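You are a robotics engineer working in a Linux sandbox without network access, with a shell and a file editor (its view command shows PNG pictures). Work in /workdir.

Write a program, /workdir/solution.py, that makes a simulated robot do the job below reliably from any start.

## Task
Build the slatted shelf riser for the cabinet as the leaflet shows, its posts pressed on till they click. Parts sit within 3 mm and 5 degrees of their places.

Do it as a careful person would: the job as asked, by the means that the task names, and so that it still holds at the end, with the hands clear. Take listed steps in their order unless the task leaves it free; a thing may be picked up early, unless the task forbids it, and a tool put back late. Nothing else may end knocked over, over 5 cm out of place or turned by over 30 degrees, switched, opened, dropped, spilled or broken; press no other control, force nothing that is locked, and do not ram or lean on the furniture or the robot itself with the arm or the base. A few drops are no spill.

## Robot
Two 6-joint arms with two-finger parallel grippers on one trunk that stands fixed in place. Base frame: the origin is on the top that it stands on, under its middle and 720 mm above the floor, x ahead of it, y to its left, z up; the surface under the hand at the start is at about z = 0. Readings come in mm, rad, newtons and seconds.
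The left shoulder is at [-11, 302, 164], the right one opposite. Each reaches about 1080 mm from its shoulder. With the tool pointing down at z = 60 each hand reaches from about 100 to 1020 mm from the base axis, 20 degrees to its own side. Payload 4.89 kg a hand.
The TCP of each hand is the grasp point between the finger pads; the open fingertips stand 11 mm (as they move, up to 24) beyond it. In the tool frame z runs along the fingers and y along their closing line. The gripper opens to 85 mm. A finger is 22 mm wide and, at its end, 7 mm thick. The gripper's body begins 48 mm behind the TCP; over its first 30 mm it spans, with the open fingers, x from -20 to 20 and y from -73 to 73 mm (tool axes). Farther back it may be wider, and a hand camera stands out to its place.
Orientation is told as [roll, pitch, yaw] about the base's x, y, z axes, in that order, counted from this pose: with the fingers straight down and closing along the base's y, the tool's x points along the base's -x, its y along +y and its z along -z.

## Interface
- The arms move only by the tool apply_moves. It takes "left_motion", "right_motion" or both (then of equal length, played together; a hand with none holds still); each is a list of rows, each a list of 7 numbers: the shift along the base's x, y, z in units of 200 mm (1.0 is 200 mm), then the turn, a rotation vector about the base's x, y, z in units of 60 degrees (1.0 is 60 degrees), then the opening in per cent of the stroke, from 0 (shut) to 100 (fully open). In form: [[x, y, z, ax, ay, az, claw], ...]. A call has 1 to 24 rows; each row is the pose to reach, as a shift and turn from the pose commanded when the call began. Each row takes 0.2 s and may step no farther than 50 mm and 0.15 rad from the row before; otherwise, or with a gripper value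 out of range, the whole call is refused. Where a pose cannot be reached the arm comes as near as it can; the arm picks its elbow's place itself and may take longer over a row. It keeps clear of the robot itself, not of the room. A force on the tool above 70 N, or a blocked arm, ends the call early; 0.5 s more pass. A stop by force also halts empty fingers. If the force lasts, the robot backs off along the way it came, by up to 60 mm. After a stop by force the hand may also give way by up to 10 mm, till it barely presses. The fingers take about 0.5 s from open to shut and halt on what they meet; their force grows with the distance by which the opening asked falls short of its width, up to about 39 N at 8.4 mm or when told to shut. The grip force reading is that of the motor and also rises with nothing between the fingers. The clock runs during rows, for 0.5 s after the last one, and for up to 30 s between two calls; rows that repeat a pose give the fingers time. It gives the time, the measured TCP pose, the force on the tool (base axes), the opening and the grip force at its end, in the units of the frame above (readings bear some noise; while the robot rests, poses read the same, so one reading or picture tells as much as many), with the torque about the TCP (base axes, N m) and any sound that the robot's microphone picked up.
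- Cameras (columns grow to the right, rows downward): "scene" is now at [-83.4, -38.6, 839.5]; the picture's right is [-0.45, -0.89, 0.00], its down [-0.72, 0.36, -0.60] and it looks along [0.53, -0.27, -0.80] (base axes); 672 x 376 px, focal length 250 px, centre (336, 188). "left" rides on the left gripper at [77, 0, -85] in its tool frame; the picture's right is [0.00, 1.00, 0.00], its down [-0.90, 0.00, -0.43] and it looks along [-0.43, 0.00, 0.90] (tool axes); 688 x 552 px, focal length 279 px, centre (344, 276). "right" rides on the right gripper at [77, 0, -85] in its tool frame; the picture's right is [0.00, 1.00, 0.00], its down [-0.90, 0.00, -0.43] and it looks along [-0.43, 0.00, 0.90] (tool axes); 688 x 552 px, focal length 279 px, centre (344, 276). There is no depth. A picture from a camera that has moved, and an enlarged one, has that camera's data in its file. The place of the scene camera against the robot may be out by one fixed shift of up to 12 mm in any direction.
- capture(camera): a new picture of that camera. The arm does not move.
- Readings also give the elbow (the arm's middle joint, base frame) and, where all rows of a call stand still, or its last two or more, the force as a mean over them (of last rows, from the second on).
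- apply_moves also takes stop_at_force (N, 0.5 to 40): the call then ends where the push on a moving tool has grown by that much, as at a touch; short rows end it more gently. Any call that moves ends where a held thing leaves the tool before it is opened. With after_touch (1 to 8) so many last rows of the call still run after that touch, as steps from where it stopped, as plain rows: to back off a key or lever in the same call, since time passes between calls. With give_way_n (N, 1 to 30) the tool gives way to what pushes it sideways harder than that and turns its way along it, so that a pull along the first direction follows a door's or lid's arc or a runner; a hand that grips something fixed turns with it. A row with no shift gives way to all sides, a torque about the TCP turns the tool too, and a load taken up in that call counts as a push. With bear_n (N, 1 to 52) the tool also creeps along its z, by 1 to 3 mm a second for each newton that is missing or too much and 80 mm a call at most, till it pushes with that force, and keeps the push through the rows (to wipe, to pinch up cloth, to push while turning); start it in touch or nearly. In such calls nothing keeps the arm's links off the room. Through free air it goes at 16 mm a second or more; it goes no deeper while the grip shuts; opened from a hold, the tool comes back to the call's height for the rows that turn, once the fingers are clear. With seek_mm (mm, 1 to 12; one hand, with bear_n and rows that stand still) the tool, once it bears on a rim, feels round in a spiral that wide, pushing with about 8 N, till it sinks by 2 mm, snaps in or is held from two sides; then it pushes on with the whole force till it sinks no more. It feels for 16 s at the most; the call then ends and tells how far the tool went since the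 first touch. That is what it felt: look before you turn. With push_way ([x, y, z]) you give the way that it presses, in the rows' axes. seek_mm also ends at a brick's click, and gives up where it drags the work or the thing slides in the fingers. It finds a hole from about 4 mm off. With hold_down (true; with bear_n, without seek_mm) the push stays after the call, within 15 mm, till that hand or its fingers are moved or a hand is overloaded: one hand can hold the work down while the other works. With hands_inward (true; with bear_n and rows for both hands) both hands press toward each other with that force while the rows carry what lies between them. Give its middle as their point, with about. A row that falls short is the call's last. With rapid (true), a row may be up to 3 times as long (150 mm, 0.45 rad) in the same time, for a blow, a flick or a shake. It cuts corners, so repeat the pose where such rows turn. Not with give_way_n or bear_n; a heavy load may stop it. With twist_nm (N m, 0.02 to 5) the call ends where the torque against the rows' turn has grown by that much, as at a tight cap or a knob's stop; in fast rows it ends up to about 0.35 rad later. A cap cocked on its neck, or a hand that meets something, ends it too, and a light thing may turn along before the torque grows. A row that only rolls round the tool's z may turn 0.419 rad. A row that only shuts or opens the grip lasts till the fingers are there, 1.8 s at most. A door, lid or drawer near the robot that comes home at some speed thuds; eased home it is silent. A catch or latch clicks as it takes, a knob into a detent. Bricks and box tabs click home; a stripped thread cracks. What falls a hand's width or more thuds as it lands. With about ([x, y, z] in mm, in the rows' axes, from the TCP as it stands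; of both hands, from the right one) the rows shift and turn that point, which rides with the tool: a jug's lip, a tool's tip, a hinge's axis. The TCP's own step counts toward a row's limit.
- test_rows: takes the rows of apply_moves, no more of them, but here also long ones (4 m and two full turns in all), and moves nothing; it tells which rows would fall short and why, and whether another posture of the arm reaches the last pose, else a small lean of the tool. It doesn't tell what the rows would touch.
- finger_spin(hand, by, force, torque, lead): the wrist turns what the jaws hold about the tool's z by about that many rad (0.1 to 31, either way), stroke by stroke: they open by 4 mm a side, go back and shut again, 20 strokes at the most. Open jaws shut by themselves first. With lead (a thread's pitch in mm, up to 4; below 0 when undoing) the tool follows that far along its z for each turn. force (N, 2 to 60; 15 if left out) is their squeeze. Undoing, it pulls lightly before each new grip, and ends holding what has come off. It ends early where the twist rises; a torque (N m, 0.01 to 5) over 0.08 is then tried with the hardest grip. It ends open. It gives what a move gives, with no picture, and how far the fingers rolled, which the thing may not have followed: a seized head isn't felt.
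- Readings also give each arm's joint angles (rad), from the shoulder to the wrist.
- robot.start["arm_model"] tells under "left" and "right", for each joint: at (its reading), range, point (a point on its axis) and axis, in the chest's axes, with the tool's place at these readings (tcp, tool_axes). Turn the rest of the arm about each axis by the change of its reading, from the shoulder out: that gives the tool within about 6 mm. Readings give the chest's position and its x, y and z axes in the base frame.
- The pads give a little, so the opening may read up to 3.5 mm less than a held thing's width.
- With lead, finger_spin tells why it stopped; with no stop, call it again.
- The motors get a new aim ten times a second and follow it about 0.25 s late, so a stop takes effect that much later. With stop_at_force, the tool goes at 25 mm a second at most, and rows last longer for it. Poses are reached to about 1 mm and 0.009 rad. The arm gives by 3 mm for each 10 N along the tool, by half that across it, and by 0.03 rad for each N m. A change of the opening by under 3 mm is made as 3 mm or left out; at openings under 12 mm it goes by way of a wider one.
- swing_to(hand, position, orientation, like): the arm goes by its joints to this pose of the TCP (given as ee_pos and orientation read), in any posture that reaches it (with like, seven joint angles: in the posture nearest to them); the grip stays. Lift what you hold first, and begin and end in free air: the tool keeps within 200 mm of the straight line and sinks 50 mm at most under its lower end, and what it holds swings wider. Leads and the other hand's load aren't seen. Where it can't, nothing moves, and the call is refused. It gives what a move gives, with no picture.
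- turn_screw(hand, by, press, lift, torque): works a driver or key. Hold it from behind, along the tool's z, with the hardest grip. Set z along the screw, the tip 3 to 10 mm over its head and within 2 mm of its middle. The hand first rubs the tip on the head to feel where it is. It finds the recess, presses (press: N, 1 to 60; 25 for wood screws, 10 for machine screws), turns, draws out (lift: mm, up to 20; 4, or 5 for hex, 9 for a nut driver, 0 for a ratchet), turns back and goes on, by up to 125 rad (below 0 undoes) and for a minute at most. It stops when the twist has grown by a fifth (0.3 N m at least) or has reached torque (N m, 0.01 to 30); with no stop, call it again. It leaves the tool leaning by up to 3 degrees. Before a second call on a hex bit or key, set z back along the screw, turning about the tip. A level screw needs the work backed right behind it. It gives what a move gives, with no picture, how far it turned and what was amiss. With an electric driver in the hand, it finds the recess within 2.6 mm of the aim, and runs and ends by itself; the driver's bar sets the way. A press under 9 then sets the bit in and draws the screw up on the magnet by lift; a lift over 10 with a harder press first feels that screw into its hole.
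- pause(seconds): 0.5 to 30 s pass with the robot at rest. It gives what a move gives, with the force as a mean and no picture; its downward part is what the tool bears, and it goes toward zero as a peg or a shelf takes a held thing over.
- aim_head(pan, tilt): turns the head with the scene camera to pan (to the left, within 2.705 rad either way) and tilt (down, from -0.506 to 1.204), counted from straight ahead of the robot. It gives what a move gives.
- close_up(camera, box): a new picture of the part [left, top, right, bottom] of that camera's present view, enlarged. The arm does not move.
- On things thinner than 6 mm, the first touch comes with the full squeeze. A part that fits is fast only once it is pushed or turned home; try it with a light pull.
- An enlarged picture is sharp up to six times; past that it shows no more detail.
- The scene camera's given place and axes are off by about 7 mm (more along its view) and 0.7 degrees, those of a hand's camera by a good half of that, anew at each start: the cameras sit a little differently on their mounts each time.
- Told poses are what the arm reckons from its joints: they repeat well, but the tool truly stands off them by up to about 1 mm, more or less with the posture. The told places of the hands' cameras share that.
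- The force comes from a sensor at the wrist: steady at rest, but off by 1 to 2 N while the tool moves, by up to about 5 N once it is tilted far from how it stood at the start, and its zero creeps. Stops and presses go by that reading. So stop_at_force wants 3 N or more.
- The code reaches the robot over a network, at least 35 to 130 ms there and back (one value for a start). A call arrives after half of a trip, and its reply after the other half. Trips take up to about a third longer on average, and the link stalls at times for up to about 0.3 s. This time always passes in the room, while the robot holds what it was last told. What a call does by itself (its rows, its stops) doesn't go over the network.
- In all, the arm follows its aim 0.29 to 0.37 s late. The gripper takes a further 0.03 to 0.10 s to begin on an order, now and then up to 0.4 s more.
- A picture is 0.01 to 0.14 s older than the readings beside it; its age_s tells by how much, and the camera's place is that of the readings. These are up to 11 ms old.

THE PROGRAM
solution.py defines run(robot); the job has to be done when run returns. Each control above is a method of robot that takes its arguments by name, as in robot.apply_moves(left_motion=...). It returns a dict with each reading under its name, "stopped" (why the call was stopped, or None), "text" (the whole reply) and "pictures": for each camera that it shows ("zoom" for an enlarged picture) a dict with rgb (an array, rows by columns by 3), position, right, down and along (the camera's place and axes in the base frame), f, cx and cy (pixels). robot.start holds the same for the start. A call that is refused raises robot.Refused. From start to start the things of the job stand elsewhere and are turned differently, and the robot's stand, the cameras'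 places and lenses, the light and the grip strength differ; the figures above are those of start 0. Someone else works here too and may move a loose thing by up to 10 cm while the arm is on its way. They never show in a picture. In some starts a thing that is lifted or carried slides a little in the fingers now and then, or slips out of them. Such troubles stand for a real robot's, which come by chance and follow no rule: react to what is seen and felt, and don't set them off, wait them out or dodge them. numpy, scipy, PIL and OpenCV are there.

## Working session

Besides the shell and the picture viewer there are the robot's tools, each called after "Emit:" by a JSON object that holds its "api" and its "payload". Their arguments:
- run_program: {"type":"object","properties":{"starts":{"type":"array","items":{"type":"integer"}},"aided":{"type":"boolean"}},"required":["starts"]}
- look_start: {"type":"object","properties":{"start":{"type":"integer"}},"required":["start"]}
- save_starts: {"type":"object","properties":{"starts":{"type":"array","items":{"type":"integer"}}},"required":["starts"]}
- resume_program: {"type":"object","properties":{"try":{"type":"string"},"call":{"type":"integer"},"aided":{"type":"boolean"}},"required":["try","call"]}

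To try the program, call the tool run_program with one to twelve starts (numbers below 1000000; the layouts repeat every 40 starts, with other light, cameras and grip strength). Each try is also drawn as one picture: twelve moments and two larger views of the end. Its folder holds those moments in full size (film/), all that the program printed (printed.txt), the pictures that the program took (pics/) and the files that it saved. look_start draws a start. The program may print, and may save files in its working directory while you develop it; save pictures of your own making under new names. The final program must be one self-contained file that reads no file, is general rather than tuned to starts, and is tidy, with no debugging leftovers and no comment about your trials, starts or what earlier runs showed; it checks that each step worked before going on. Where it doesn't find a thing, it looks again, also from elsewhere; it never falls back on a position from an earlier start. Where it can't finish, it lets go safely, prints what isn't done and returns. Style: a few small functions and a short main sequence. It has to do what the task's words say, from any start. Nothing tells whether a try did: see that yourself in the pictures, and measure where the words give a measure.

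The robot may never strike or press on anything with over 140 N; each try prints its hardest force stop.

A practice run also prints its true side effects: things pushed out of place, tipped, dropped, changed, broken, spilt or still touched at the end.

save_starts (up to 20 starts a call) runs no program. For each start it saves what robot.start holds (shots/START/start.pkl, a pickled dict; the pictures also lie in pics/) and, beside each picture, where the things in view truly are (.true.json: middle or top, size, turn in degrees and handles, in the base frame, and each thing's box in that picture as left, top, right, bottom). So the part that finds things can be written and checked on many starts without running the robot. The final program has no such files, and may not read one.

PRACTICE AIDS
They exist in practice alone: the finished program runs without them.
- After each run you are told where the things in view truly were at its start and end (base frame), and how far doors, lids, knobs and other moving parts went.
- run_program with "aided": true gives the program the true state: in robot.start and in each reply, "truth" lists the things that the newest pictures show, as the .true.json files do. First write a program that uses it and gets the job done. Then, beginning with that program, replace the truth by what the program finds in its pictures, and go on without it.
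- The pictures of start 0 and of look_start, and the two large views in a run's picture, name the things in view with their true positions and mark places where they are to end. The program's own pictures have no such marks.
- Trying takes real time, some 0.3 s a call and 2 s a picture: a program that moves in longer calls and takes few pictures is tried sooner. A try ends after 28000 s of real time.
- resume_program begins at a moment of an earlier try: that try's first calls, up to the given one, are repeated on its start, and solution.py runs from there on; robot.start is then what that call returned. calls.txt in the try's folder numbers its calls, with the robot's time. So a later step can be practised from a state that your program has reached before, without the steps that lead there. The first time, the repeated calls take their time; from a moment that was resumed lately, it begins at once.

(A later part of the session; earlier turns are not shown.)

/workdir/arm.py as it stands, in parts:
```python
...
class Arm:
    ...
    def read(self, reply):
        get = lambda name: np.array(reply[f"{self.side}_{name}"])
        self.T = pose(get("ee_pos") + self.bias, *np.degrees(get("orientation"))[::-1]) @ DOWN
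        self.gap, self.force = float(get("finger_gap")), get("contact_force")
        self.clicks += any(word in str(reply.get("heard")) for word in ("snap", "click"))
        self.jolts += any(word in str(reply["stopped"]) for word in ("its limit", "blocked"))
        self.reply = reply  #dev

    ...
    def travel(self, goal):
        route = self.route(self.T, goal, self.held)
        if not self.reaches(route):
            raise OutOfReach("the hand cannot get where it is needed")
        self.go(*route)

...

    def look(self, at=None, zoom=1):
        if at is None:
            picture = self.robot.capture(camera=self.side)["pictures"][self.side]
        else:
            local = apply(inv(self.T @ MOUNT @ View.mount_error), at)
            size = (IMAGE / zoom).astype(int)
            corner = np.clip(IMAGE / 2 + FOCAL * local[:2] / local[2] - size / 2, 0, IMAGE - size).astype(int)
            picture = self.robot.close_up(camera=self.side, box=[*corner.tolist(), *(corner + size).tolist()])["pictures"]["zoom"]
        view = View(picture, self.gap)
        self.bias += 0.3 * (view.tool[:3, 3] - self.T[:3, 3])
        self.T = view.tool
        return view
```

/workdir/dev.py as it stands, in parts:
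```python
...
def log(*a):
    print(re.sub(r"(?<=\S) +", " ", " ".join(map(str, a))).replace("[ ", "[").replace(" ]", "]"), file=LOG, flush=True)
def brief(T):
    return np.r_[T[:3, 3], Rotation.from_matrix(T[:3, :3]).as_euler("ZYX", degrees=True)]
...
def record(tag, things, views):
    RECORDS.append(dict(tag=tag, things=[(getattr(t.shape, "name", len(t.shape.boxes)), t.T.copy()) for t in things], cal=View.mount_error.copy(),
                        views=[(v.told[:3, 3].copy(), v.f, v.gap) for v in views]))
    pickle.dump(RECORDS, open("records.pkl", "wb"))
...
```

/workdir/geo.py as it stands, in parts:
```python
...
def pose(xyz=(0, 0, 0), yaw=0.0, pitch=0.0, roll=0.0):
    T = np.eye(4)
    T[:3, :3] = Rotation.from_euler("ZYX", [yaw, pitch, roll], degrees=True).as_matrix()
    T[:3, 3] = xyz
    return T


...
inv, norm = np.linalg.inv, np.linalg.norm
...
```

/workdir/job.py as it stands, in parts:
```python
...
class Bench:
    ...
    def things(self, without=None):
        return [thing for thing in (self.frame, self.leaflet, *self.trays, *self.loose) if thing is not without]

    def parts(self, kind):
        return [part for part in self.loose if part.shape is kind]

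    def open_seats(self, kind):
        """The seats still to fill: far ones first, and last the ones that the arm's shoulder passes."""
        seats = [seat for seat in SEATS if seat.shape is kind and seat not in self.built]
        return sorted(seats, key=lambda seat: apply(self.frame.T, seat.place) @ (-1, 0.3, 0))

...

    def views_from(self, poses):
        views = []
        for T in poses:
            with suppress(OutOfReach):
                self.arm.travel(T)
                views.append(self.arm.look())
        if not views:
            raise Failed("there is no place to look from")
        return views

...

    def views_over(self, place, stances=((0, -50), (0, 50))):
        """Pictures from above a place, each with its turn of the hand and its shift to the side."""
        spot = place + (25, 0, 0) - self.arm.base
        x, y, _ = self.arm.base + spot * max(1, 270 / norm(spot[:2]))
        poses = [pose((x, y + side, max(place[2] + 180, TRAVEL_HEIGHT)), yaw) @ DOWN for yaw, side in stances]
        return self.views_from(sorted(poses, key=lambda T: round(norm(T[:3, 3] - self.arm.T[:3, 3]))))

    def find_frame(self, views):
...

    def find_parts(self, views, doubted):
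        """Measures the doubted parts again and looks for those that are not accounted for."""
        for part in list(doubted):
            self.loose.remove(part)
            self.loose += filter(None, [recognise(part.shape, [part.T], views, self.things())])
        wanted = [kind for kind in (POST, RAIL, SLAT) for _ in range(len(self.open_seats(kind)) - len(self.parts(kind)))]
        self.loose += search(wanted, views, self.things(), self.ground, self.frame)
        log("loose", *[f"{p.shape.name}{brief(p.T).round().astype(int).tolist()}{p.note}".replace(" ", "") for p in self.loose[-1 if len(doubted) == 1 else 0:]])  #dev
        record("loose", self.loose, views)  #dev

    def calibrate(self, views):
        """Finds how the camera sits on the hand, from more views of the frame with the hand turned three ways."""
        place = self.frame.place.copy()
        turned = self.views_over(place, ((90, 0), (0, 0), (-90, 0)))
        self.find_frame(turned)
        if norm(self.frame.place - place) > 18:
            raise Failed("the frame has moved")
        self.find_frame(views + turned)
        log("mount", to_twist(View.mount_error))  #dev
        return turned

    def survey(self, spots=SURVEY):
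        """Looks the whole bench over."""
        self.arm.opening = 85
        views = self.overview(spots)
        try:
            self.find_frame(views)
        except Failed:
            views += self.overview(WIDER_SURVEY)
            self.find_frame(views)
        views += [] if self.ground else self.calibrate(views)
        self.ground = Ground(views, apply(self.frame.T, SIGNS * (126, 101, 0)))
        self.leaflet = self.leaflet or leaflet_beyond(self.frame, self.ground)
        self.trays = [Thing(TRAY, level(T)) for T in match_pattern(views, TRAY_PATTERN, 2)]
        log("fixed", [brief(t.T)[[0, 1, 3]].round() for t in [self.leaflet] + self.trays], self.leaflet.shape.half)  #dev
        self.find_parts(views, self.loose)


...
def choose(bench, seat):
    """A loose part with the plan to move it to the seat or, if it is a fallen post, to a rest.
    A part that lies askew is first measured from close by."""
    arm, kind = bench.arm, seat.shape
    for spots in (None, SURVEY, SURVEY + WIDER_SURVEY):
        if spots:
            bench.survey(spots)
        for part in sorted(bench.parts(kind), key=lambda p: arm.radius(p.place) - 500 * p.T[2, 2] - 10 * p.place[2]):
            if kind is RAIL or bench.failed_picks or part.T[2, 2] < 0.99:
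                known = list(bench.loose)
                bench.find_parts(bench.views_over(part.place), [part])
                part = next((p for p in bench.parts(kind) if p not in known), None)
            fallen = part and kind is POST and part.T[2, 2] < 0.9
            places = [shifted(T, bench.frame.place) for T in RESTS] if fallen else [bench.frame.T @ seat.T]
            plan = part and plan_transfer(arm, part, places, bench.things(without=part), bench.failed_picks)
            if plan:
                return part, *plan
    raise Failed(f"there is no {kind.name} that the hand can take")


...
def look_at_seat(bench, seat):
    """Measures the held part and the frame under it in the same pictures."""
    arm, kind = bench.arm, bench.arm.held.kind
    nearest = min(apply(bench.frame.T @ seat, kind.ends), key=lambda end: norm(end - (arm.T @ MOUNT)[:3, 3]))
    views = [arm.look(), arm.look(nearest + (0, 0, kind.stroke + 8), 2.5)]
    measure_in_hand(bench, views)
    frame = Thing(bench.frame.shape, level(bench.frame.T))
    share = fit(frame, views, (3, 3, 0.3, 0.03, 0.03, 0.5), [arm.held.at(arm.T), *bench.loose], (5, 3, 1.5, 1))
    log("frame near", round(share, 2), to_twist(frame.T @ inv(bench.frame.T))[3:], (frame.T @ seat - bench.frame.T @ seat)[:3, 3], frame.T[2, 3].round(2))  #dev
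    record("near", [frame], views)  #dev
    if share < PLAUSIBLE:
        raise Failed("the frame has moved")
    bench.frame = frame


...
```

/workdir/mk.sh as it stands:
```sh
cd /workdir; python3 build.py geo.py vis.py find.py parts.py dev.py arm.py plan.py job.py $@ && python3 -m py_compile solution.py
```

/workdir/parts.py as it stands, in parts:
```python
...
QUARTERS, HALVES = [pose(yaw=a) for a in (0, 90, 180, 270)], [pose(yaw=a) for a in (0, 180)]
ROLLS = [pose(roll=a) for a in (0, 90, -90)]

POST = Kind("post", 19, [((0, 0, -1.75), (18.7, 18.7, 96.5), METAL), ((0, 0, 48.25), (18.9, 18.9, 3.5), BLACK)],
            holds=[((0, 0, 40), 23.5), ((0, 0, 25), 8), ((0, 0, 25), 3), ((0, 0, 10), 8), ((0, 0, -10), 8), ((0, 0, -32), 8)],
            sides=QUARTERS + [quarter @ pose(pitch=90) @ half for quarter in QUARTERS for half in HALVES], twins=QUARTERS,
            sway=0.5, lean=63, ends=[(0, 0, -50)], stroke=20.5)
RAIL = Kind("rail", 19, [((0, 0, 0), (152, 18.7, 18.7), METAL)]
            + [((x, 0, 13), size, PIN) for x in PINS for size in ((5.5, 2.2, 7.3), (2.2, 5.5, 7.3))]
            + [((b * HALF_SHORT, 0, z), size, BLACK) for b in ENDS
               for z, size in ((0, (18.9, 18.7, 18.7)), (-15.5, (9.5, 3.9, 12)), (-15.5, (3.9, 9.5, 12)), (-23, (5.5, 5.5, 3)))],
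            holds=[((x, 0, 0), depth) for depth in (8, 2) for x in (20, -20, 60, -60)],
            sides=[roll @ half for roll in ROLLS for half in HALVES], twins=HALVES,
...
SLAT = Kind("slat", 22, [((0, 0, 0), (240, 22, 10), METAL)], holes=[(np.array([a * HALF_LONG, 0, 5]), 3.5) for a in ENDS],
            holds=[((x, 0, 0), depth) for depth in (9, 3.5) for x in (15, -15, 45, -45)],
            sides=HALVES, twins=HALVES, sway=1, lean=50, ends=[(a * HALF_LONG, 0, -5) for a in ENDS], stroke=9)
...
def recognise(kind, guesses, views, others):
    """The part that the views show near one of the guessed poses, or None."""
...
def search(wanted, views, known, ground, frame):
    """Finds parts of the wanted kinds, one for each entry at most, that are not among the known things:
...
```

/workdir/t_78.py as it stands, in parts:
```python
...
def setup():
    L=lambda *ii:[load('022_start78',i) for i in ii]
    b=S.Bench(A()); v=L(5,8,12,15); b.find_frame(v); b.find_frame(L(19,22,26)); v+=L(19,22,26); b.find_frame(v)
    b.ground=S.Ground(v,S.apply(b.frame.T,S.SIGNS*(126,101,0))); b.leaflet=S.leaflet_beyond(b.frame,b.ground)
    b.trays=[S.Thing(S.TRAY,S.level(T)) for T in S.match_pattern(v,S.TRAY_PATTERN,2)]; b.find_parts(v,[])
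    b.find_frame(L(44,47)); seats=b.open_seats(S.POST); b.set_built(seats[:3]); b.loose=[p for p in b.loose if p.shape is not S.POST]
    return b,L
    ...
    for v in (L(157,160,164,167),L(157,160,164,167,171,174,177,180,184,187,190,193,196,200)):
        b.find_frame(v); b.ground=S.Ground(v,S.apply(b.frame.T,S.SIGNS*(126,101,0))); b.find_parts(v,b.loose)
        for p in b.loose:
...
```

```bash
cd /workdir; grep -A6 "^take 0.91" runs/021_start32/log.txt | cut -c1-330; echo; grep -B4 "slipped" runs/021_start25/log.txt | cut -c1-330; grep -h "left the\|slipped\|leaves" runs/02[01]*/log.txt runs/018*/log.txt | grep "^  r" | cut -c1-60,130-300 | head
```

```text
take 0.91 [(48, 48), (19, 20)] [-0.1 -0.12 0.13 0.01 0.04 -0.02]
  r t=231.6/751 to [296.1 -721. 31.3 -127.6 29.4 13.1] e [-1. -0.8 2.2 0.4 0.1 0.1] F [0.5 0.2 0.9] gap 34.3 {'stop_at_force': 6} {'stopped': 'touch'}
  r t=233.1/758 to [295.1 -721.8 33.5 -127.7 29.7 12.8] e [-0.3 0. 0.5 0. -0. -0.1] F [-0.1 0.4 1.2] gap 19.2 
  r t=234.6/767 to [294.8 -721.8 54. -127.8 29.7 12.8] e [0.1 -0.1 -0.3 0. -0. 0.] F [0.9 0.4 -1.3] gap 19.2 
  r t=237.1/777 to [390.5 -438.9 134. -90. -60. 0.] e [-74.2 -212.9 111. 79.3 -21.1 -30.2] F [-0.4 0.3 -0.3] gap 0.0 {'stopped': 'stopped in row 9 (right hand): the held thing left the tool; the commanded pose is now the measured one', 'heard': 'thud'}
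  r t=249.9/816 to [316.3 -651.8 40.9 -125. 20.8 -3.6] e [0.2 0.1 -0.2 0.2 0. 0.] F [0. 0. -0.7] gap 0.0 {'stop_at_force': 5} 
  r t=251.5/819 to [316.5 -651.7 40.6 -125. 20.9 -3.7] e [0. 0. -0.1 0. 0. -0.] F [-0.1 0. -0.7] gap 9.9 

take 0.96 [(48, 48), (20, 20)] [0.05 0.16 0.13 -0.02 -0.03 0.03]
  r t=203.7/634 to [474.2 -799.8 44.6 -5.5 23.7 -8.1] e [0.5 0. 0.7 -0.3 0. -0.1] F [0.3 0.7 0.3] gap 34.4 {'stop_at_force': 6} 
  r t=205.3/643 to [474.7 -799.8 45.2 -5.8 23.7 -8.4] e [0.8 -0.3 1.2 -0. -0.1 0.] F [0.4 2.3 3.8] gap 19.6 
  r t=206.8/648 to [475.5 -800.1 66.4 -5.8 23.6 -8.4] e [-0.3 0.2 -1.1 0. 0.1 -0.] F [-0.9 1.2 -0.4] gap 0.0 {'stopped': 'stopped in row 4 (right hand): the held thing left the tool; the commanded pose is now the measured one'}
FAILED the post slipped out
--
  r t=278.7/862 to [376.9 -552.6 102. 29.9 0.1 -0.] e [0.3 -0.4 0.6 0.2 0. 0.3] F [-0.2 -0.2 0.3] gap 33.9 {'stop_at_force': 6} 
  r t=280.2/869 to [377.2 -553. 102.5 30.2 -0. 0.1] e [0. 0. 0. 0. -0. -0.] F [0.2 -0.2 0.2] gap 18.8 
  r t=281.8/875 to [377.2 -553. 122.5 30.2 -0. 0.1] e [-0.2 0.2 -0.3 0. -0. -0.] F [-0.1 0.3 -0.2] gap 18.8 
  r t=284.0/884 to [294.2 -663.9 143.4 0.9 0. -0.] e [25.1 26.8 111.9 0.3 -0.1 7.9] F [0. 0.2 -0.1] gap 0.0 {'stopped': 'stopped in row 8 (right hand): the held thing left the tool; the commanded pose is now the measured one', 'heard': 'thud'}
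FAILED the post slipped out
  r t=206.8/648 to [475.5 -800.1 66.4 -5.8 23.6 -8.4] e [-0. in row 4 (right hand): the held thing left the tool; the commanded pose is now the measured one'}
  r t=284.0/884 to [294.2 -663.9 143.4 0.9 0. -0.] e [25.1 2in row 8 (right hand): the held thing left the tool; the commanded pose is now the measured one', 'heard': 'thud'}
  r t=237.1/777 to [390.5 -438.9 134. -90. -60. 0.] e [-74.2'stopped in row 9 (right hand): the held thing left the tool; the commanded pose is now the measured one', 'heard': 'thud'}
  r t=350.5/1669 to [389.8 -451.5 184.9 -89.4 0. 0.] e [-79.ped in row 6 (right hand): the held thing left the tool; the commanded pose is now the measured one'}
  r t=340.6/1620 to [320.6 -220.7 57.7 -2.5 -0.1 1.8] e [0.1in row 4 (right hand): the held thing left the tool; the commanded pose is now the measured one'}
```

```bash
cd /workdir; python3 - <<'E'
def sub(f,a,b):
    s=open(f).read(); assert s.count(a)==1,(f,a,s.count(a)); open(f,'w').write(s.replace(a,b))
sub('job.py','''    def views_from(self, poses):
        views = []
        for T in poses:
            with suppress(OutOfReach):
                self.arm.travel(T)
                views.append(self.arm.look())
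''','''    def views_from(self, poses, at=None):
        views = []
        for T in poses:
            with suppress(OutOfReach):
                self.arm.travel(T)
                views.append(self.arm.look(at))
''')
sub('job.py','''stances=((0, -50), (0, 50))):
        """Pictures from above a place, each with its turn of the hand and its shift to the side."""''','''stances=((0, -50), (0, 50)), enlarged=False):
        """Pictures from above a place, each with its turn of the hand and its shift to the side."""''')
sub('job.py','''        return self.views_from(sorted(poses, key=lambda T: round(norm(T[:3, 3] - self.arm.T[:3, 3]))))
''','''        poses.sort(key=lambda T: round(norm(T[:3, 3] - self.arm.T[:3, 3])))
        return self.views_from(poses, place if enlarged else None)
''')
s=open('job.py').read()
a=s.index('    def find_parts('); b=s.index('    def calibrate(')
s=s[:a]+'''    def measure(self, part, views):
        """The part as the views show it, a post with its cap at either end; None, and forgotten, if it is gone."""
        self.loose.remove(part)
        guesses = [part.T] + [part.T @ END_FOR_END] * (part.shape is POST)
        part = recognise(part.shape, guesses, views, self.things())
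        self.loose += [part] if part else []
        if part and len(views) < 4:  #dev
            log("measured", part.shape.name, brief(part.T).round(), part.T[:3, 2].round(1), part.note)  #dev
            record("measured", [part], views)  #dev
        return part

    def find_parts(self, views):
        """Measures the known parts again and looks for those that are not accounted for."""
        for part in list(self.loose):
            self.measure(part, views)
        wanted = [kind for kind in (POST, RAIL, SLAT) for _ in range(len(self.open_seats(kind)) - len(self.parts(kind)))]
        self.loose += search(wanted, views, self.things(), self.ground, self.frame)
        log("loose", *[f"{p.shape.name}{brief(p.T).round().astype(int).tolist()}{p.note}".replace(" ", "") for p in self.loose])  #dev
        record("loose", self.loose, views)  #dev

'''+s[b:]
open('job.py','w').write(s)
sub('job.py','''        self.find_parts(views, self.loose)''','''        self.find_parts(views)''')
sub('job.py','''                known = list(bench.loose)
                bench.find_parts(bench.views_over(part.place), [part])
                part = next((p for p in bench.parts(kind) if p not in known), None)
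''','''                part = bench.measure(part, bench.views_over(part.place, enlarged=kind is POST))
''')
sub('job.py','''arm.look(nearest + (0, 0, kind.stroke + 8), 2.5)''','''arm.look(nearest + (0, 0, kind.stroke + 8))''')
sub('arm.py','''    def look(self, at=None, zoom=1):
''','''    def look(self, at=None, zoom=2.5):
        """A picture of the hand's camera: the whole of it, or enlarged around a point."""
''')
sub('parts.py','''ROLLS = [pose(roll=a) for a in (0, 90, -90)]
''','''ROLLS = [pose(roll=a) for a in (0, 90, -90)]
END_FOR_END = pose((0, 0, -3.5), roll=180)  # a post turned over, its tube where it was
''')
E
sed -i 's/b.find_parts(v,\[\])/b.find_parts(v)/; s/b.find_parts(v,b.loose)/b.find_parts(v)/' t_78.py; sh mk.sh; python3 t_78.py; cat t_search.py | head -30
```

```text
rail [ 340. -821.   31.   -0.    0.   -0.] (0.8, 3.3)
rail [ 338. -768.   31.    4.   -0.   -0.] (0.75, 3.7)
post [ 287. -747.   41.   93.  -54.  -15.] (0.83, 0.5)
rail [ 340. -821.   31.   -0.   -0.   -1.] (0.78, 2.7)
rail [ 338. -768.   31.    4.   -0.   -0.] (0.79, 2.9)
post [ 287. -747.   41.   93.  -53.  -15.] (0.87, 0.4)
# re-run the finder on the first survey of recorded runs
from show import *
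import time
for run in sys.argv[1:]:
    R=records(run); i=next(i for i,r in enumerate(R) if r['tag']=='loose'); old,vs=get(R[i]); fr,_=get(R[i-1])
    g=Ground(vs,apply(fr[0].T,SIGNS*(126,101,0)))
    trays=[Thing(TRAY,pose((*T[:2,3],0),heading(T[:3,0]))) for T in match_pattern(vs,TRAY_PATTERN,2)]
    t=time.time(); f=search([POST]*4+[RAIL]*2+[SLAT]*5,vs,fr+trays,g)
    print(run,len(old),len(f),round(time.time()-t),' '.join(f"{p.shape.name[0]}{p.note}{min(norm(p.place-o.place) for o in old):.1f}".replace(' ','') for p in f),flush=True)
```

```bash
cd /workdir; python3 - <<'E'
def sub(f,a,b):
    s=open(f).read(); assert s.count(a)==1,(f,a,s.count(a)); open(f,'w').write(s.replace(a,b))
sub('job.py','''(part.shape is POST)
        part = recognise''','''int(part.shape is POST and part.T[2, 2] < 0.99)
        part = recognise''')
sub('job.py','''a post with its cap at either end''','''a fallen post with its cap at either end''')
E
sh mk.sh
```

```text
(no output)
```

Emit:
{"api": "run_program", "payload": {"starts": [107,87,93,98,119,104,110,113,105,82,136,117]}}

```text
start 107: the program ran to its end; ended at 447 s after 316 calls; force stops 0; side effects: none; picture: runs/024_start107/film.png
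truly, at the start (base frame, mm): riser frame middle [293.0, -449.0, 19.0], turned 96.0 degrees; side rail middle [196.0, -890.0, 22.0], turned -77.0 degrees; side rail middle [336.0, -709.0, 26.0], turned 2.0 degrees; slat middle [211.0, -64.0, 19.0], turned 6.0 degrees; slat middle [217.0, -111.0, 19.0], turned 6.0 degrees; slat middle [222.0, -158.0, 19.0], turned 6.0 degrees; slat middle [227.0, -204.0, 19.0], turned 6.0 degrees; slat middle [232.0, -251.0, 19.0], turned 6.0 degrees; corner post middle [191.0, -637.0, 54.0], turned -89.0 degrees; corner post middle [192.0, -697.0, 54.0], turned -89.0 degrees; corner post middle [291.0, -635.0, 54.0], turned -89.0 degrees; corner post middle [292.0, -695.0, 54.0], turned -89.0 degrees; leaflet middle [535.0, -478.0, 133.0], turned -90.0 degrees; parts tray middle [222.0, -158.0, 7.0], turned -84.0 degrees; parts tray middle [242.0, -726.0, 11.0], turned -89.0 degrees
truly, at the end (base frame, mm): riser frame middle [335.0, -409.0, 19.0], turned 90.0 degrees; side rail middle [335.0, -298.0, 124.0], turned -89.0 degrees; side rail middle [337.0, -519.0, 124.0], turned 91.0 degrees; slat middle [256.0, -410.0, 141.0], turned -89.0 degrees; slat middle [296.0, -410.0, 141.0], turned -89.0 degrees; slat middle [337.0, -408.0, 141.0], turned -89.0 degrees; slat middle [376.0, -408.0, 141.0], turned -90.0 degrees; slat middle [416.0, -408.0, 141.0], turned -90.0 degrees; corner post middle [422.0, -519.0, 67.0], turned -89.0 degrees; corner post middle [420.0, -298.0, 67.0], turned -90.0 degrees; corner post middle [251.0, -520.0, 67.0], turned -89.0 degrees; corner post middle [249.0, -299.0, 67.0], turned -89.0 degrees; leaflet middle [535.0, -478.0, 133.0], turned -90.0 degrees; parts tray middle [242.0, -726.0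, 11.0], turned -89.0 degrees
The riser is built.

start 87: the program ran to its end; ended at 446 s after 309 calls; force stops 0; side effects: none; picture: runs/024_start87/film.png
truly, at the start (base frame, mm): riser frame middle [235.0, -400.0, 19.0], turned -86.0 degrees; side rail middle [295.0, -710.0, 29.0], turned -95.0 degrees; side rail middle [324.0, -820.0, 22.0], turned -83.0 degrees; slat middle [240.0, -26.0, 19.0], turned 0.0 degrees; slat middle [240.0, -73.0, 19.0], turned 0.0 degrees; slat middle [240.0, -120.0, 19.0], turned 0.0 degrees; slat middle [240.0, -167.0, 19.0], turned 0.0 degrees; slat middle [240.0, -214.0, 19.0], turned 0.0 degrees; corner post middle [190.0, -590.0, 54.0], turned -90.0 degrees; corner post middle [190.0, -650.0, 54.0], turned -90.0 degrees; corner post middle [290.0, -590.0, 54.0], turned -90.0 degrees; corner post middle [290.0, -650.0, 54.0], turned -90.0 degrees; leaflet middle [514.0, -376.0, 133.0], turned -91.0 degrees; parts tray middle [240.0, -680.0, 11.0], turned -90.0 degrees; parts tray middle [240.0, -120.0, 7.0], turned -90.0 degrees
truly, at the end (base frame, mm): riser frame middle [314.0, -383.0, 19.0], turned -91.0 degrees; side rail middle [311.0, -493.0, 124.0], turned -91.0 degrees; side rail middle [317.0, -272.0, 124.0], turned -91.0 degrees; slat middle [235.0, -380.0, 141.0], turned -91.0 degrees; slat middle [274.0, -383.0, 141.0], turned 89.0 degrees; slat middle [314.0, -384.0, 141.0], turned 88.0 degrees; slat middle [354.0, -384.0, 141.0], turned 89.0 degrees; slat middle [394.0, -384.0, 141.0], turned 89.0 degrees; corner post middle [397.0, -495.0, 67.0], turned -91.0 degrees; corner post middle [402.0, -274.0, 67.0], turned -91.0 degrees; corner post middle [226.0, -491.0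, 67.0], turned -91.0 degrees; corner post middle [231.0, -270.0, 67.0], turned -91.0 degrees; leaflet middle [514.0, -376.0, 133.0], turned -91.0 degrees; parts tray middle [240.0, -680.0, 11.0], turned -90.0 degrees
truly, parts that move: spice box inner wall turns from 90 (shut) to 0 (open) degrees: 0 at the start, 0 to 0 on the way, 0 at the end; spice box left lid wing turns from 90 (shut) to 0 (open) degrees: 0 at the start, 0 to 0 on the way, 0 at the end
The riser is built.

start 93: the program ran to its end; ended at 497 s after 340 calls; force stops 0; side effects: none; picture: runs/024_start93/film.png
truly, at the start (base frame, mm): riser frame middle [290.0, -450.0, 19.0], turned -90.0 degrees; side rail middle [290.0, -765.0, 29.0], turned -90.0 degrees; side rail middle [338.0, -893.0, 24.0], turned 27.0 degrees; slat middle [252.0, -70.0, 19.0], turned 4.0 degrees; slat middle [256.0, -117.0, 19.0], turned 4.0 degrees; slat middle [259.0, -164.0, 19.0], turned 4.0 degrees; slat middle [263.0, -210.0, 19.0], turned 4.0 degrees; slat middle [266.0, -257.0, 19.0], turned 4.0 degrees; corner post middle [240.0, -640.0, 54.0], turned -90.0 degrees; corner post middle [240.0, -700.0, 54.0], turned -90.0 degrees; corner post middle [340.0, -640.0, 54.0], turned -90.0 degrees; corner post middle [340.0, -700.0, 54.0], turned -90.0 degrees; parts tray middle [290.0, -730.0, 11.0], turned -90.0 degrees; parts tray middle [259.0, -164.0, 7.0], turned -86.0 degrees
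truly, at the end (base frame, mm): riser frame middle [359.0, -461.0, 19.0], turned -89.0 degrees; side rail middle [361.0, -572.0, 124.0], turned -89.0 degrees; side rail middle [357.0, -350.0, 124.0], turned 91.0 degrees; slat middle [279.0, -462.0, 141.0], turned -89.0 degrees; slat middle [320.0, -461.0, 141.0], turned -89.0 degrees; slat middle [359.0, -461.0, 141.0], turned -89.0 degrees; slat middle [400.0, -460.0, 141.0], turned -89.0 degrees; slat middle [439.0, -459.0, 141.0], turned -89.0 degrees; corner post middle [447.0, -569.0, 67.0], turned -89.0 degrees; corner post middle [442.0, -348.0, 67.0], turned -89.0 degrees; corner post middle [276.0, -573.0, 67.0], turned -89.0 degrees; corner post middle [271.0, -352.0, 67.0], turned -89.0 degrees; leaflet middle [561.0, -478.0, 133.0], turned -88.0 degrees; parts tray middle [290.0, -730.0, 11.0], turned -90.0 degrees
Looking again: the slat slipped out.
The riser is built.

start 98: the program ran to its end; ended at 324 s after 232 calls; force stops 0; side effects: none; picture: runs/024_start98/film.png
truly, at the start (base frame, mm): riser frame middle [304.0, -472.0, 19.0], turned 9.0 degrees; side rail middle [277.0, -781.0, 29.0], turned -92.0 degrees; side rail middle [252.0, -889.0, 26.0], turned 32.0 degrees; slat middle [272.0, -83.0, 19.0], turned 5.0 degrees; slat middle [276.0, -130.0, 19.0], turned 5.0 degrees; slat middle [280.0, -177.0, 19.0], turned 5.0 degrees; slat middle [284.0, -224.0, 19.0], turned 5.0 degrees; slat middle [288.0, -271.0, 19.0], turned 5.0 degrees; corner post middle [232.0, -654.0, 54.0], turned -92.0 degrees; corner post middle [230.0, -714.0, 54.0], turned -92.0 degrees; corner post middle [332.0, -658.0, 54.0], turned -92.0 degrees; corner post middle [330.0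, -718.0, 54.0], turned -92.0 degrees; parts tray middle [279.0, -746.0, 11.0], turned -92.0 degrees; parts tray middle [280.0, -177.0, 7.0], turned -85.0 degrees
truly, at the end (base frame, mm): riser frame middle [306.0, -464.0, 19.0], turned 57.0 degrees; side rail middle [277.0, -781.0, 29.0], turned -92.0 degrees; side rail middle [252.0, -889.0, 26.0], turned 32.0 degrees; slat middle [272.0, -83.0, 19.0], turned 5.0 degrees; slat middle [276.0, -130.0, 19.0], turned 5.0 degrees; slat middle [280.0, -177.0, 19.0], turned 5.0 degrees; slat middle [284.0, -224.0, 19.0], turned 5.0 degrees; slat middle [288.0, -271.0, 19.0], turned 5.0 degrees; corner post middle [232.0, -654.0, 54.0], turned -92.0 degrees; corner post middle [230.0, -714.0, 54.0], turned -92.0 degrees; corner post middle [332.0, -658.0, 54.0], turned -92.0 degrees; corner post middle [330.0, -718.0, 54.0], turned -92.0 degrees; parts tray middle [279.0, -746.0, 11.0], turned -92.0 degrees
Looking again: there is no free corner to slide the frame by.
Looking again: there is no free corner to slide the frame by.
Looking again: there is no free corner to slide the frame by.
Looking again: there is no free corner to slide the frame by.
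Looking again: there is no free corner to slide the frame by.
Looking again: there is no free corner to slide the frame by.
Looking again: there is no free corner to slide the frame by.
Looking again: there is no free corner to slide the frame by.
Not finished: the posts could not all be put on. Still to put on: post, post, post, post, rail, rail, slat, slat, slat, slat, slat.

start 119: the program ran to its end; ended at 498 s after 313 calls; force stops 0; side effects: none; picture: runs/024_start119/film.png
truly, at the start (base frame, mm): riser frame middle [283.0, -406.0, 19.0], turned -97.0 degrees; side rail middle [260.0, -724.0, 29.0], turned -87.0 degrees; side rail middle [308.0, -841.0, 13.0], turned 98.0 degrees; slat middle [280.0, -26.0, 19.0], turned -2.0 degrees; slat middle [278.0, -73.0, 19.0], turned -2.0 degrees; slat middle [276.0, -120.0, 19.0], turned -2.0 degrees; slat middle [273.0, -167.0, 19.0], turned -2.0 degrees; slat middle [271.0, -214.0, 19.0], turned -2.0 degrees; corner post middle [204.0, -601.0, 54.0], turned -87.0 degrees; corner post middle [207.0, -661.0, 54.0], turned -87.0 degrees; corner post middle [304.0, -597.0, 54.0], turned -87.0 degrees; corner post middle [307.0, -657.0, 54.0], turned -87.0 degrees; parts tray middle [276.0, -120.0, 7.0], turned -92.0 degrees; parts tray middle [258.0, -689.0, 11.0], turned -87.0 degrees; leaflet middle [558.0, -340.0, 133.0], turned -90.0 degrees
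truly, at the end (base frame, mm): riser frame middle [354.0, -390.0, 19.0], turned -91.0 degrees; side rail middle [353.0, -501.0, 124.0], turned -91.0 degrees; side rail middle [356.0, -280.0, 124.0], turned -91.0 degrees; slat middle [274.0, -389.0, 141.0], turned 89.0 degrees; slat middle [314.0, -390.0, 141.0], turned 89.0 degrees; slat middle [355.0, -391.0, 141.0], turned 89.0 degrees; slat middle [395.0, -392.0, 141.0], turned 89.0 degrees; slat middle [435.0, -392.0, 141.0], turned 89.0 degrees; corner post middle [438.0, -502.0, 67.0], turned -91.0 degrees; corner post middle [442.0, -281.0, 67.0], turned -91.0 degrees; corner post middle [267.0, -500.0, 67.0], turned -91.0 degrees; corner post middle [271.0, -279.0, 67.0], turned -91.0 degrees; leaflet middle [558.0, -340.0, 133.0], turned -90.0 degrees; parts tray middle [276.0, -120.0, 7.0], turned -92.0 degrees; yellow t-shirt middle [132.0, 200.0, 22.0], its own corners (two of the hem, then the upper outer ends) [[81.0, 177.0, 3.0], [136.0, 206.0, 2.0], [164.0, 138.0, 1.0], [88.0, 315.0, 1.0]], the middle of its top edge [177.0, 235.0, 2.0], 22% lying open
Looking again: the fingers did not shut on the frame.
The riser is built.

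start 104: the program ran to its end; ended at 621 s after 401 calls; force stops 0; side effects: none; picture: runs/024_start104/film.png
truly, at the start (base frame, mm): riser frame middle [339.0, -507.0, 19.0], turned -88.0 degrees; side rail middle [243.0, -814.0, 27.0], turned 80.0 degrees; side rail middle [301.0, -920.0, 25.0], turned 110.0 degrees; slat middle [333.0, -137.0, 19.0], turned -1.0 degrees; slat middle [332.0, -184.0, 19.0], turned -1.0 degrees; slat middle [332.0, -231.0, 19.0], turned -1.0 degrees; slat middle [331.0, -278.0, 19.0], turned -1.0 degrees; slat middle [331.0, -325.0, 19.0], turned -1.0 degrees; corner post middle [289.0, -692.0, 54.0], turned -91.0 degrees; corner post middle [288.0, -752.0, 54.0], turned -91.0 degrees; corner post middle [389.0, -694.0, 54.0], turned -91.0 degrees; corner post middle [388.0, -754.0, 54.0], turned -91.0 degrees; parts tray middle [338.0, -783.0, 11.0], turned -91.0 degrees; parts tray middle [332.0, -231.0, 7.0], turned -91.0 degrees; yellow t-shirt middle [182.0, 100.0, 22.0], its own corners (two of the hem, then the upper outer ends) [[131.0, 77.0, 3.0], [186.0, 106.0, 2.0], [214.0, 38.0, 1.0], [138.0, 215.0, 1.0]], the middle of its top edge [227.0, 135.0, 2.0], 22% lying open
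truly, at the end (base frame, mm): riser frame middle [383.0, -507.0, 19.0], turned -88.0 degrees; side rail middle [387.0, -618.0, 124.0], turned 92.0 degrees; side rail middle [378.0, -397.0, 124.0], turned 92.0 degrees; slat middle [333.0, -137.0, 19.0], turned -1.0 degrees; slat middle [333.0, -184.0, 19.0], turned -1.0 degrees; slat middle [332.0, -231.0, 19.0], turned -1.0 degrees; slat middle [334.0, -300.0, 19.0], turned 6.0 degrees; slat middle [462.0, -505.0, 141.0], turned -88.0 degrees; corner post middle [473.0, -614.0, 67.0], turned -88.0 degrees; corner post middle [464.0, -394.0, 67.0], turned -88.0 degrees; corner post middle [302.0, -621.0, 67.0], turned -88.0 degrees; corner post middle [293.0, -400.0, 67.0], turned -87.0 degrees; parts tray middle [332.0, -231.0, 7.0], turned -91.0 degrees; leaflet middle [616.0, -507.0, 133.0], turned -93.0 degrees
Looking again: the fingers did not shut on the slat.
Looking again: the fingers did not shut on the slat.
Looking again: the fingers did not shut on the slat.
Looking again: the fingers did not shut on the slat.
Looking again: the fingers did not shut on the slat.
Looking again: the fingers did not shut on the slat.
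Looking again: the fingers did not shut on the slat.
Looking again: the fingers did not shut on the slat.
Not finished: the slats could not all be put on. Still to put on: slat, slat, slat, slat.

start 110: the program ran to its end; ended at 420 s after 289 calls; force stops 0; side effects: none; picture: runs/024_start110/film.png
truly, at the start (base frame, mm): riser frame middle [333.0, -438.0, 19.0], turned -89.0 degrees; side rail middle [407.0, -769.0, 27.0], turned 97.0 degrees; side rail middle [227.0, -822.0, 26.0], turned 84.0 degrees; slat middle [340.0, -76.0, 19.0], turned 0.0 degrees; slat middle [340.0, -123.0, 19.0], turned 0.0 degrees; slat middle [340.0, -170.0, 19.0], turned 0.0 degrees; slat middle [340.0, -217.0, 19.0], turned 0.0 degrees; slat middle [340.0, -264.0, 19.0], turned 0.0 degrees; corner post middle [281.0, -631.0, 54.0], turned -91.0 degrees; corner post middle [279.0, -691.0, 54.0], turned -91.0 degrees; corner post middle [381.0, -633.0, 54.0], turned -91.0 degrees; corner post middle [379.0, -693.0, 54.0], turned -91.0 degrees; parts tray middle [340.0, -170.0, 7.0], turned -90.0 degrees; parts tray middle [328.0, -722.0, 11.0], turned -91.0 degrees; yellow t-shirt middle [182.0, 150.0, 22.0], its own corners (two of the hem, then the upper outer ends) [[131.0, 127.0, 3.0], [186.0, 156.0, 2.0], [214.0, 88.0, 1.0], [138.0, 265.0, 1.0]], the middle of its top edge [227.0, 185.0, 2.0], 22% lying open
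truly, at the end (base frame, mm): riser frame middle [393.0, -455.0, 19.0], turned -88.0 degrees; side rail middle [390.0, -345.0, 124.0], turned 92.0 degrees; side rail middle [396.0, -566.0, 124.0], turned 91.0 degrees; slat middle [313.0, -457.0, 141.0], turned -89.0 degrees; slat middle [353.0, -456.0, 141.0], turned -89.0 degrees; slat middle [393.0, -455.0, 141.0], turned -89.0 degrees; slat middle [433.0, -454.0, 141.0], turned -88.0 degrees; slat middle [473.0, -453.0, 141.0], turned -89.0 degrees; corner post middle [481.0, -563.0, 67.0], turned -88.0 degrees; corner post middle [475.0, -342.0, 67.0], turned -88.0 degrees; corner post middle [310.0, -568.0, 67.0], turned -88.0 degrees; corner post middle [304.0, -347.0, 67.0], turned -88.0 degrees; leaflet middle [611.0, -453.0, 133.0], turned -92.0 degrees; parts tray middle [328.0, -722.0, 11.0], turned -91.0 degrees; yellow t-shirt middle [182.0, 150.0, 22.0], its own corners (two of the hem, then the upper outer ends) [[131.0, 127.0, 3.0], [186.0, 156.0, 2.0], [214.0, 88.0, 1.0], [138.0, 265.0, 1.0]], the middle of its top edge [227.0, 185.0, 2.0], 22% lying open
The riser is built.

start 113: the program ran to its end; ended at 527 s after 334 calls; force stops 0; side effects: none; picture: runs/024_start113/film.png
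truly, at the start (base frame, mm): riser frame middle [392.0, -441.0, 19.0], turned 93.0 degrees; side rail middle [337.0, -768.0, 29.0], turned -88.0 degrees; side rail middle [381.0, -868.0, 24.0], turned 70.0 degrees; slat middle [325.0, -72.0, 19.0], turned 1.0 degrees; slat middle [326.0, -119.0, 19.0], turned 1.0 degrees; slat middle [327.0, -166.0, 19.0], turned 1.0 degrees; slat middle [328.0, -213.0, 19.0], turned 1.0 degrees; slat middle [329.0, -260.0, 19.0], turned 1.0 degrees; corner post middle [283.0, -644.0, 54.0], turned -88.0 degrees; corner post middle [285.0, -704.0, 54.0], turned -88.0 degrees; corner post middle [383.0, -641.0, 54.0], turned -88.0 degrees; corner post middle [385.0, -701.0, 54.0], turned -88.0 degrees; leaflet middle [616.0, -423.0, 133.0], turned -92.0 degrees; parts tray middle [336.0, -733.0, 11.0], turned -88.0 degrees; parts tray middle [327.0, -166.0, 7.0], turned -89.0 degrees
truly, at the end (base frame, mm): riser frame middle [392.0, -441.0, 19.0], turned 93.0 degrees; side rail middle [398.0, -552.0, 124.0], turned -87.0 degrees; side rail middle [388.0, -331.0, 124.0], turned 93.0 degrees; slat middle [313.0, -445.0, 141.0], turned -88.0 degrees; slat middle [353.0, -443.0, 141.0], turned -88.0 degrees; slat middle [393.0, -441.0, 141.0], turned -87.0 degrees; slat middle [433.0, -439.0, 141.0], turned -88.0 degrees; slat middle [473.0, -437.0, 141.0], turned -87.0 degrees; corner post middle [483.0, -547.0, 67.0], turned -87.0 degrees; corner post middle [473.0, -327.0, 67.0], turned -88.0 degrees; corner post middle [312.0, -555.0, 67.0], turned -88.0 degrees; corner post middle [302.0, -334.0, 67.0], turned -87.0 degrees; leaflet middle [616.0, -423.0, 133.0], turned -92.0 degrees; parts tray middle [336.0, -733.0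, 11.0], turned -88.0 degrees; yellow t-shirt middle [182.0, 150.0, 22.0], its own corners (two of the hem, then the upper outer ends) [[131.0, 127.0, 3.0], [186.0, 156.0, 2.0], [214.0, 88.0, 1.0], [138.0, 265.0, 1.0]], the middle of its top edge [227.0, 185.0, 2.0], 22% lying open
truly, parts that move: spice box inner wall turns from 90 (shut) to 0 (open) degrees: 0 at the start, 0 to 0 on the way, 0 at the end; spice box lid turns from 90 (shut) to 0 (open) degrees: 0 at the start, 0 to 0 on the way, 0 at the end; spice box left lid wing turns from 90 (shut) to 0 (open) degrees: 0 at the start, 0 to 0 on the way, 0 at the end
Looking again: the post slipped out.
Looking again: the slat slipped out.
The riser is built.

start 105: the program ran to its end; ended at 447 s after 290 calls; force stops 0; side effects: none; picture: runs/024_start105/film.png
truly, at the start (base frame, mm): riser frame middle [340.0, -550.0, 19.0], turned -90.0 degrees; side rail middle [328.0, -865.0, 29.0], turned -89.0 degrees; side rail middle [308.0, -953.0, 25.0], turned 130.0 degrees; slat middle [336.0, -177.0, 19.0], turned -3.0 degrees; slat middle [334.0, -224.0, 19.0], turned -3.0 degrees; slat middle [331.0, -271.0, 19.0], turned -3.0 degrees; slat middle [329.0, -317.0, 19.0], turned -3.0 degrees; slat middle [327.0, -364.0, 19.0], turned -3.0 degrees; corner post middle [277.0, -740.0, 54.0], turned -89.0 degrees; corner post middle [278.0, -800.0, 54.0], turned -89.0 degrees; corner post middle [377.0, -739.0, 54.0], turned -89.0 degrees; corner post middle [378.0, -799.0, 54.0], turned -89.0 degrees; parts tray middle [328.0, -830.0, 11.0], turned -89.0 degrees; yellow t-shirt middle [182.0, 50.0, 22.0], its own corners (two of the hem, then the upper outer ends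) [[131.0, 27.0, 3.0], [186.0, 56.0, 2.0], [214.0, -12.0, 1.0], [138.0, 165.0, 1.0]], the middle of its top edge [227.0, 85.0, 2.0], 22% lying open; parts tray middle [331.0, -271.0, 7.0], turned -93.0 degrees
truly, at the end (base frame, mm): riser frame middle [378.0, -551.0, 19.0], turned -89.0 degrees; side rail middle [380.0, -662.0, 124.0], turned -89.0 degrees; side rail middle [377.0, -441.0, 124.0], turned 91.0 degrees; slat middle [299.0, -552.0, 141.0], turned -89.0 degrees; slat middle [339.0, -552.0, 141.0], turned -89.0 degrees; slat middle [378.0, -551.0, 141.0], turned -89.0 degrees; slat middle [419.0, -550.0, 141.0], turned -89.0 degrees; slat middle [459.0, -550.0, 141.0], turned -89.0 degrees; corner post middle [465.0, -661.0, 67.0], turned -89.0 degrees; corner post middle [462.0, -440.0, 67.0], turned -89.0 degrees; corner post middle [294.0, -663.0, 67.0], turned -89.0 degrees; corner post middle [291.0, -442.0, 67.0], turned -89.0 degrees; leaflet middle [620.0, -486.0, 133.0], turned -90.0 degrees; parts tray middle [328.0, -830.0, 11.0], turned -89.0 degrees
truly, parts that move: spice box left side turns from 90 (shut) to 0 (open) degrees: -0 at the start, -0 to -0 on the way, -0 at the end
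The riser is built.

start 82: the program ran to its end; ended at 452 s after 309 calls; force stops 0; side effects: none; picture: runs/024_start82/film.png
truly, at the start (base frame, mm): riser frame middle [356.0, -463.0, 19.0], turned -8.0 degrees; side rail middle [223.0, -745.0, 21.0], turned 111.0 degrees; side rail middle [308.0, -859.0, 25.0], turned 115.0 degrees; slat middle [324.0, -62.0, 19.0], turned 0.0 degrees; slat middle [324.0, -109.0, 19.0], turned 0.0 degrees; slat middle [324.0, -156.0, 19.0], turned 0.0 degrees; slat middle [324.0, -203.0, 19.0], turned 0.0 degrees; slat middle [324.0, -250.0, 19.0], turned 0.0 degrees; corner post middle [257.0, -648.0, 54.0], turned -86.0 degrees; corner post middle [261.0, -704.0, 55.0], turned -89.0 degrees; corner post middle [357.0, -641.0, 54.0], turned -86.0 degrees; corner post middle [361.0, -701.0, 54.0], turned -86.0 degrees; leaflet middle [618.0, -539.0, 133.0], turned -87.0 degrees; parts tray middle [324.0, -156.0, 7.0], turned -90.0 degrees; yellow t-shirt middle [182.0, 150.0, 22.0], its own corners (two of the hem, then the upper outer ends) [[131.0, 127.0, 3.0], [186.0, 156.0, 2.0], [214.0, 88.0, 1.0], [138.0, 265.0, 1.0]], the middle of its top edge [227.0, 185.0, 2.0], 22% lying open; parts tray middle [313.0, -734.0, 11.0], turned -86.0 degrees
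truly, at the end (base frame, mm): riser frame middle [387.0, -412.0, 19.0], turned 2.0 degrees; side rail middle [277.0, -417.0, 124.0], turned -177.0 degrees; side rail middle [498.0, -407.0, 124.0], turned 2.0 degrees; slat middle [384.0, -332.0, 141.0], turned 2.0 degrees; slat middle [385.0, -372.0, 141.0], turned 3.0 degrees; slat middle [387.0, -412.0, 141.0], turned 3.0 degrees; slat middle [389.0, -452.0, 141.0], turned 3.0 degrees; slat middle [390.0, -492.0, 141.0], turned 3.0 degrees; corner post middle [494.0, -322.0, 67.0], turned -87.0 degrees; corner post middle [280.0, -502.0, 67.0], turned -88.0 degrees; corner post middle [273.0, -331.0, 67.0], turned -88.0 degrees; leaflet middle [618.0, -539.0, 133.0], turned -87.0 degrees; yellow t-shirt middle [182.0, 150.0, 22.0], its own corners (two of the hem, then the upper outer ends) [[131.0, 127.0, 3.0], [186.0, 156.0, 2.0], [214.0, 88.0, 1.0], [138.0, 265.0, 1.0]], the middle of its top edge [227.0, 185.0, 2.0], 22% lying open; parts tray middle [313.0, -734.0, 11.0], turned -86.0 degrees; parts tray middle [324.0, -156.0, 7.0], turned -90.0 degrees
The riser is built.

start 136: the program ran to its end; ended at 526 s after 348 calls; force stops 0; side effects: none; picture: runs/024_start136/film.png
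truly, at the start (base frame, mm): riser frame middle [337.0, -497.0, 19.0], turned -93.0 degrees; side rail middle [327.0, -820.0, 29.0], turned -91.0 degrees; side rail middle [362.0, -902.0, 24.0], turned -126.0 degrees; slat middle [328.0, -128.0, 19.0], turned -1.0 degrees; slat middle [327.0, -175.0, 19.0], turned -1.0 degrees; slat middle [325.0, -222.0, 19.0], turned -1.0 degrees; slat middle [324.0, -269.0, 19.0], turned -1.0 degrees; slat middle [323.0, -316.0, 19.0], turned -1.0 degrees; corner post middle [280.0, -694.0, 54.0], turned -91.0 degrees; corner post middle [278.0, -754.0, 54.0], turned -91.0 degrees; corner post middle [380.0, -696.0, 54.0], turned -91.0 degrees; corner post middle [378.0, -756.0, 54.0], turned -91.0 degrees; parts tray middle [327.0, -785.0, 11.0], turned -91.0 degrees; parts tray middle [325.0, -222.0, 7.0], turned -91.0 degrees; yellow t-shirt middle [182.0, 100.0, 22.0], its own corners (two of the hem, then the upper outer ends) [[131.0, 77.0, 3.0], [186.0, 106.0, 2.0], [214.0, 38.0, 1.0], [138.0, 215.0, 1.0]], the middle of its top edge [227.0, 135.0, 2.0], 22% lying open
truly, at the end (base frame, mm): riser frame middle [376.0, -518.0, 19.0], turned -92.0 degrees; side rail middle [372.0, -629.0, 124.0], turned -92.0 degrees; side rail middle [381.0, -408.0, 124.0], turned 87.0 degrees; slat middle [296.0, -515.0, 141.0], turned 87.0 degrees; slat middle [336.0, -516.0, 141.0], turned 88.0 degrees; slat middle [376.0, -518.0, 141.0], turned 87.0 degrees; slat middle [416.0, -519.0, 141.0], turned 87.0 degrees; slat middle [457.0, -522.0, 141.0], turned 87.0 degrees; corner post middle [457.0, -632.0, 67.0], turned -92.0 degrees; corner post middle [466.0, -411.0, 67.0], turned -93.0 degrees; corner post middle [286.0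, -624.0, 67.0], turned -92.0 degrees; corner post middle [296.0, -404.0, 67.0], turned -92.0 degrees; leaflet middle [618.0, -516.0, 133.0], turned -89.0 degrees; parts tray middle [325.0, -222.0, 7.0], turned -91.0 degrees
Looking again: the slat slipped out.
The riser is built.

start 117: the program ran to its end; ended at 476 s after 329 calls; force stops 0; side effects: none; picture: runs/024_start117/film.png
truly, at the start (base frame, mm): riser frame middle [340.0, -450.0, 19.0], turned -90.0 degrees; side rail middle [332.0, -742.0, 14.0], turned -77.0 degrees; side rail middle [407.0, -876.0, 21.0], turned 97.0 degrees; slat middle [342.0, -85.0, 19.0], turned -2.0 degrees; slat middle [341.0, -132.0, 19.0], turned -2.0 degrees; slat middle [339.0, -179.0, 19.0], turned -2.0 degrees; slat middle [338.0, -226.0, 19.0], turned -2.0 degrees; slat middle [336.0, -273.0, 19.0], turned -2.0 degrees; corner post middle [280.0, -657.0, 54.0], turned -83.0 degrees; corner post middle [287.0, -716.0, 54.0], turned -80.0 degrees; corner post middle [379.0, -645.0, 54.0], turned -83.0 degrees; corner post middle [386.0, -704.0, 54.0], turned -83.0 degrees; parts tray middle [339.0, -179.0, 7.0], turned -92.0 degrees; parts tray middle [340.0, -740.0, 11.0], turned -83.0 degrees; yellow t-shirt middle [182.0, 150.0, 22.0], its own corners (two of the hem, then the upper outer ends) [[131.0, 127.0, 3.0], [186.0, 156.0, 2.0], [214.0, 88.0, 1.0], [138.0, 265.0, 1.0]], the middle of its top edge [227.0, 185.0, 2.0], 22% lying open
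truly, at the end (base frame, mm): riser frame middle [391.0, -463.0, 19.0], turned -89.0 degrees; side rail middle [393.0, -573.0, 124.0], turned -89.0 degrees; side rail middle [389.0, -352.0, 124.0], turned -89.0 degrees; slat middle [311.0, -463.0, 141.0], turned -89.0 degrees; slat middle [351.0, -463.0, 141.0], turned -89.0 degrees; slat middle [391.0, -463.0, 141.0], turned -89.0 degrees; slat middle [431.0, -461.0, 141.0], turned -89.0 degrees; slat middle [471.0, -461.0, 141.0], turned -89.0 degrees; corner post middle [478.0, -572.0, 67.0], turned -89.0 degrees; corner post middle [475.0, -351.0, 67.0], turned -89.0 degrees; corner post middle [307.0, -574.0, 67.0], turned -89.0 degrees; leaflet middle [628.0, -460.0, 133.0], turned -90.0 degrees; parts tray middle [340.0, -743.0, 11.0], turned -83.0 degrees; yellow t-shirt middle [182.0, 150.0, 22.0], its own corners (two of the hem, then the upper outer ends) [[131.0, 127.0, 3.0], [186.0, 156.0, 2.0], [214.0, 88.0, 1.0], [138.0, 265.0, 1.0]], the middle of its top edge [227.0, 185.0, 2.0], 22% lying open
truly, parts that move: spice box front wall turns from 90 (shut) to 0 (open) degrees: -0 at the start, -0 to -0 on the way, -0 at the end; spice box inner wall turns from 90 (shut) to 0 (open) degrees: 0 at the start, 0 to 0 on the way, 0 at the end; spice box back wall turns from 90 (shut) to 0 (open) degrees: -0 at the start, -0 to -0 on the way, -0 at the end; spice box lid turns from 90 (shut) to 0 (open) degrees: 0 at the start, 0 to 0 on the way, 0 at the end; spice box left lid wing turns from 90 (shut) to 0 (open) degrees: 0 at the start, 0 to 0 on the way, 0 at the end
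Looking again: the slat slipped out.
The riser is built.
```

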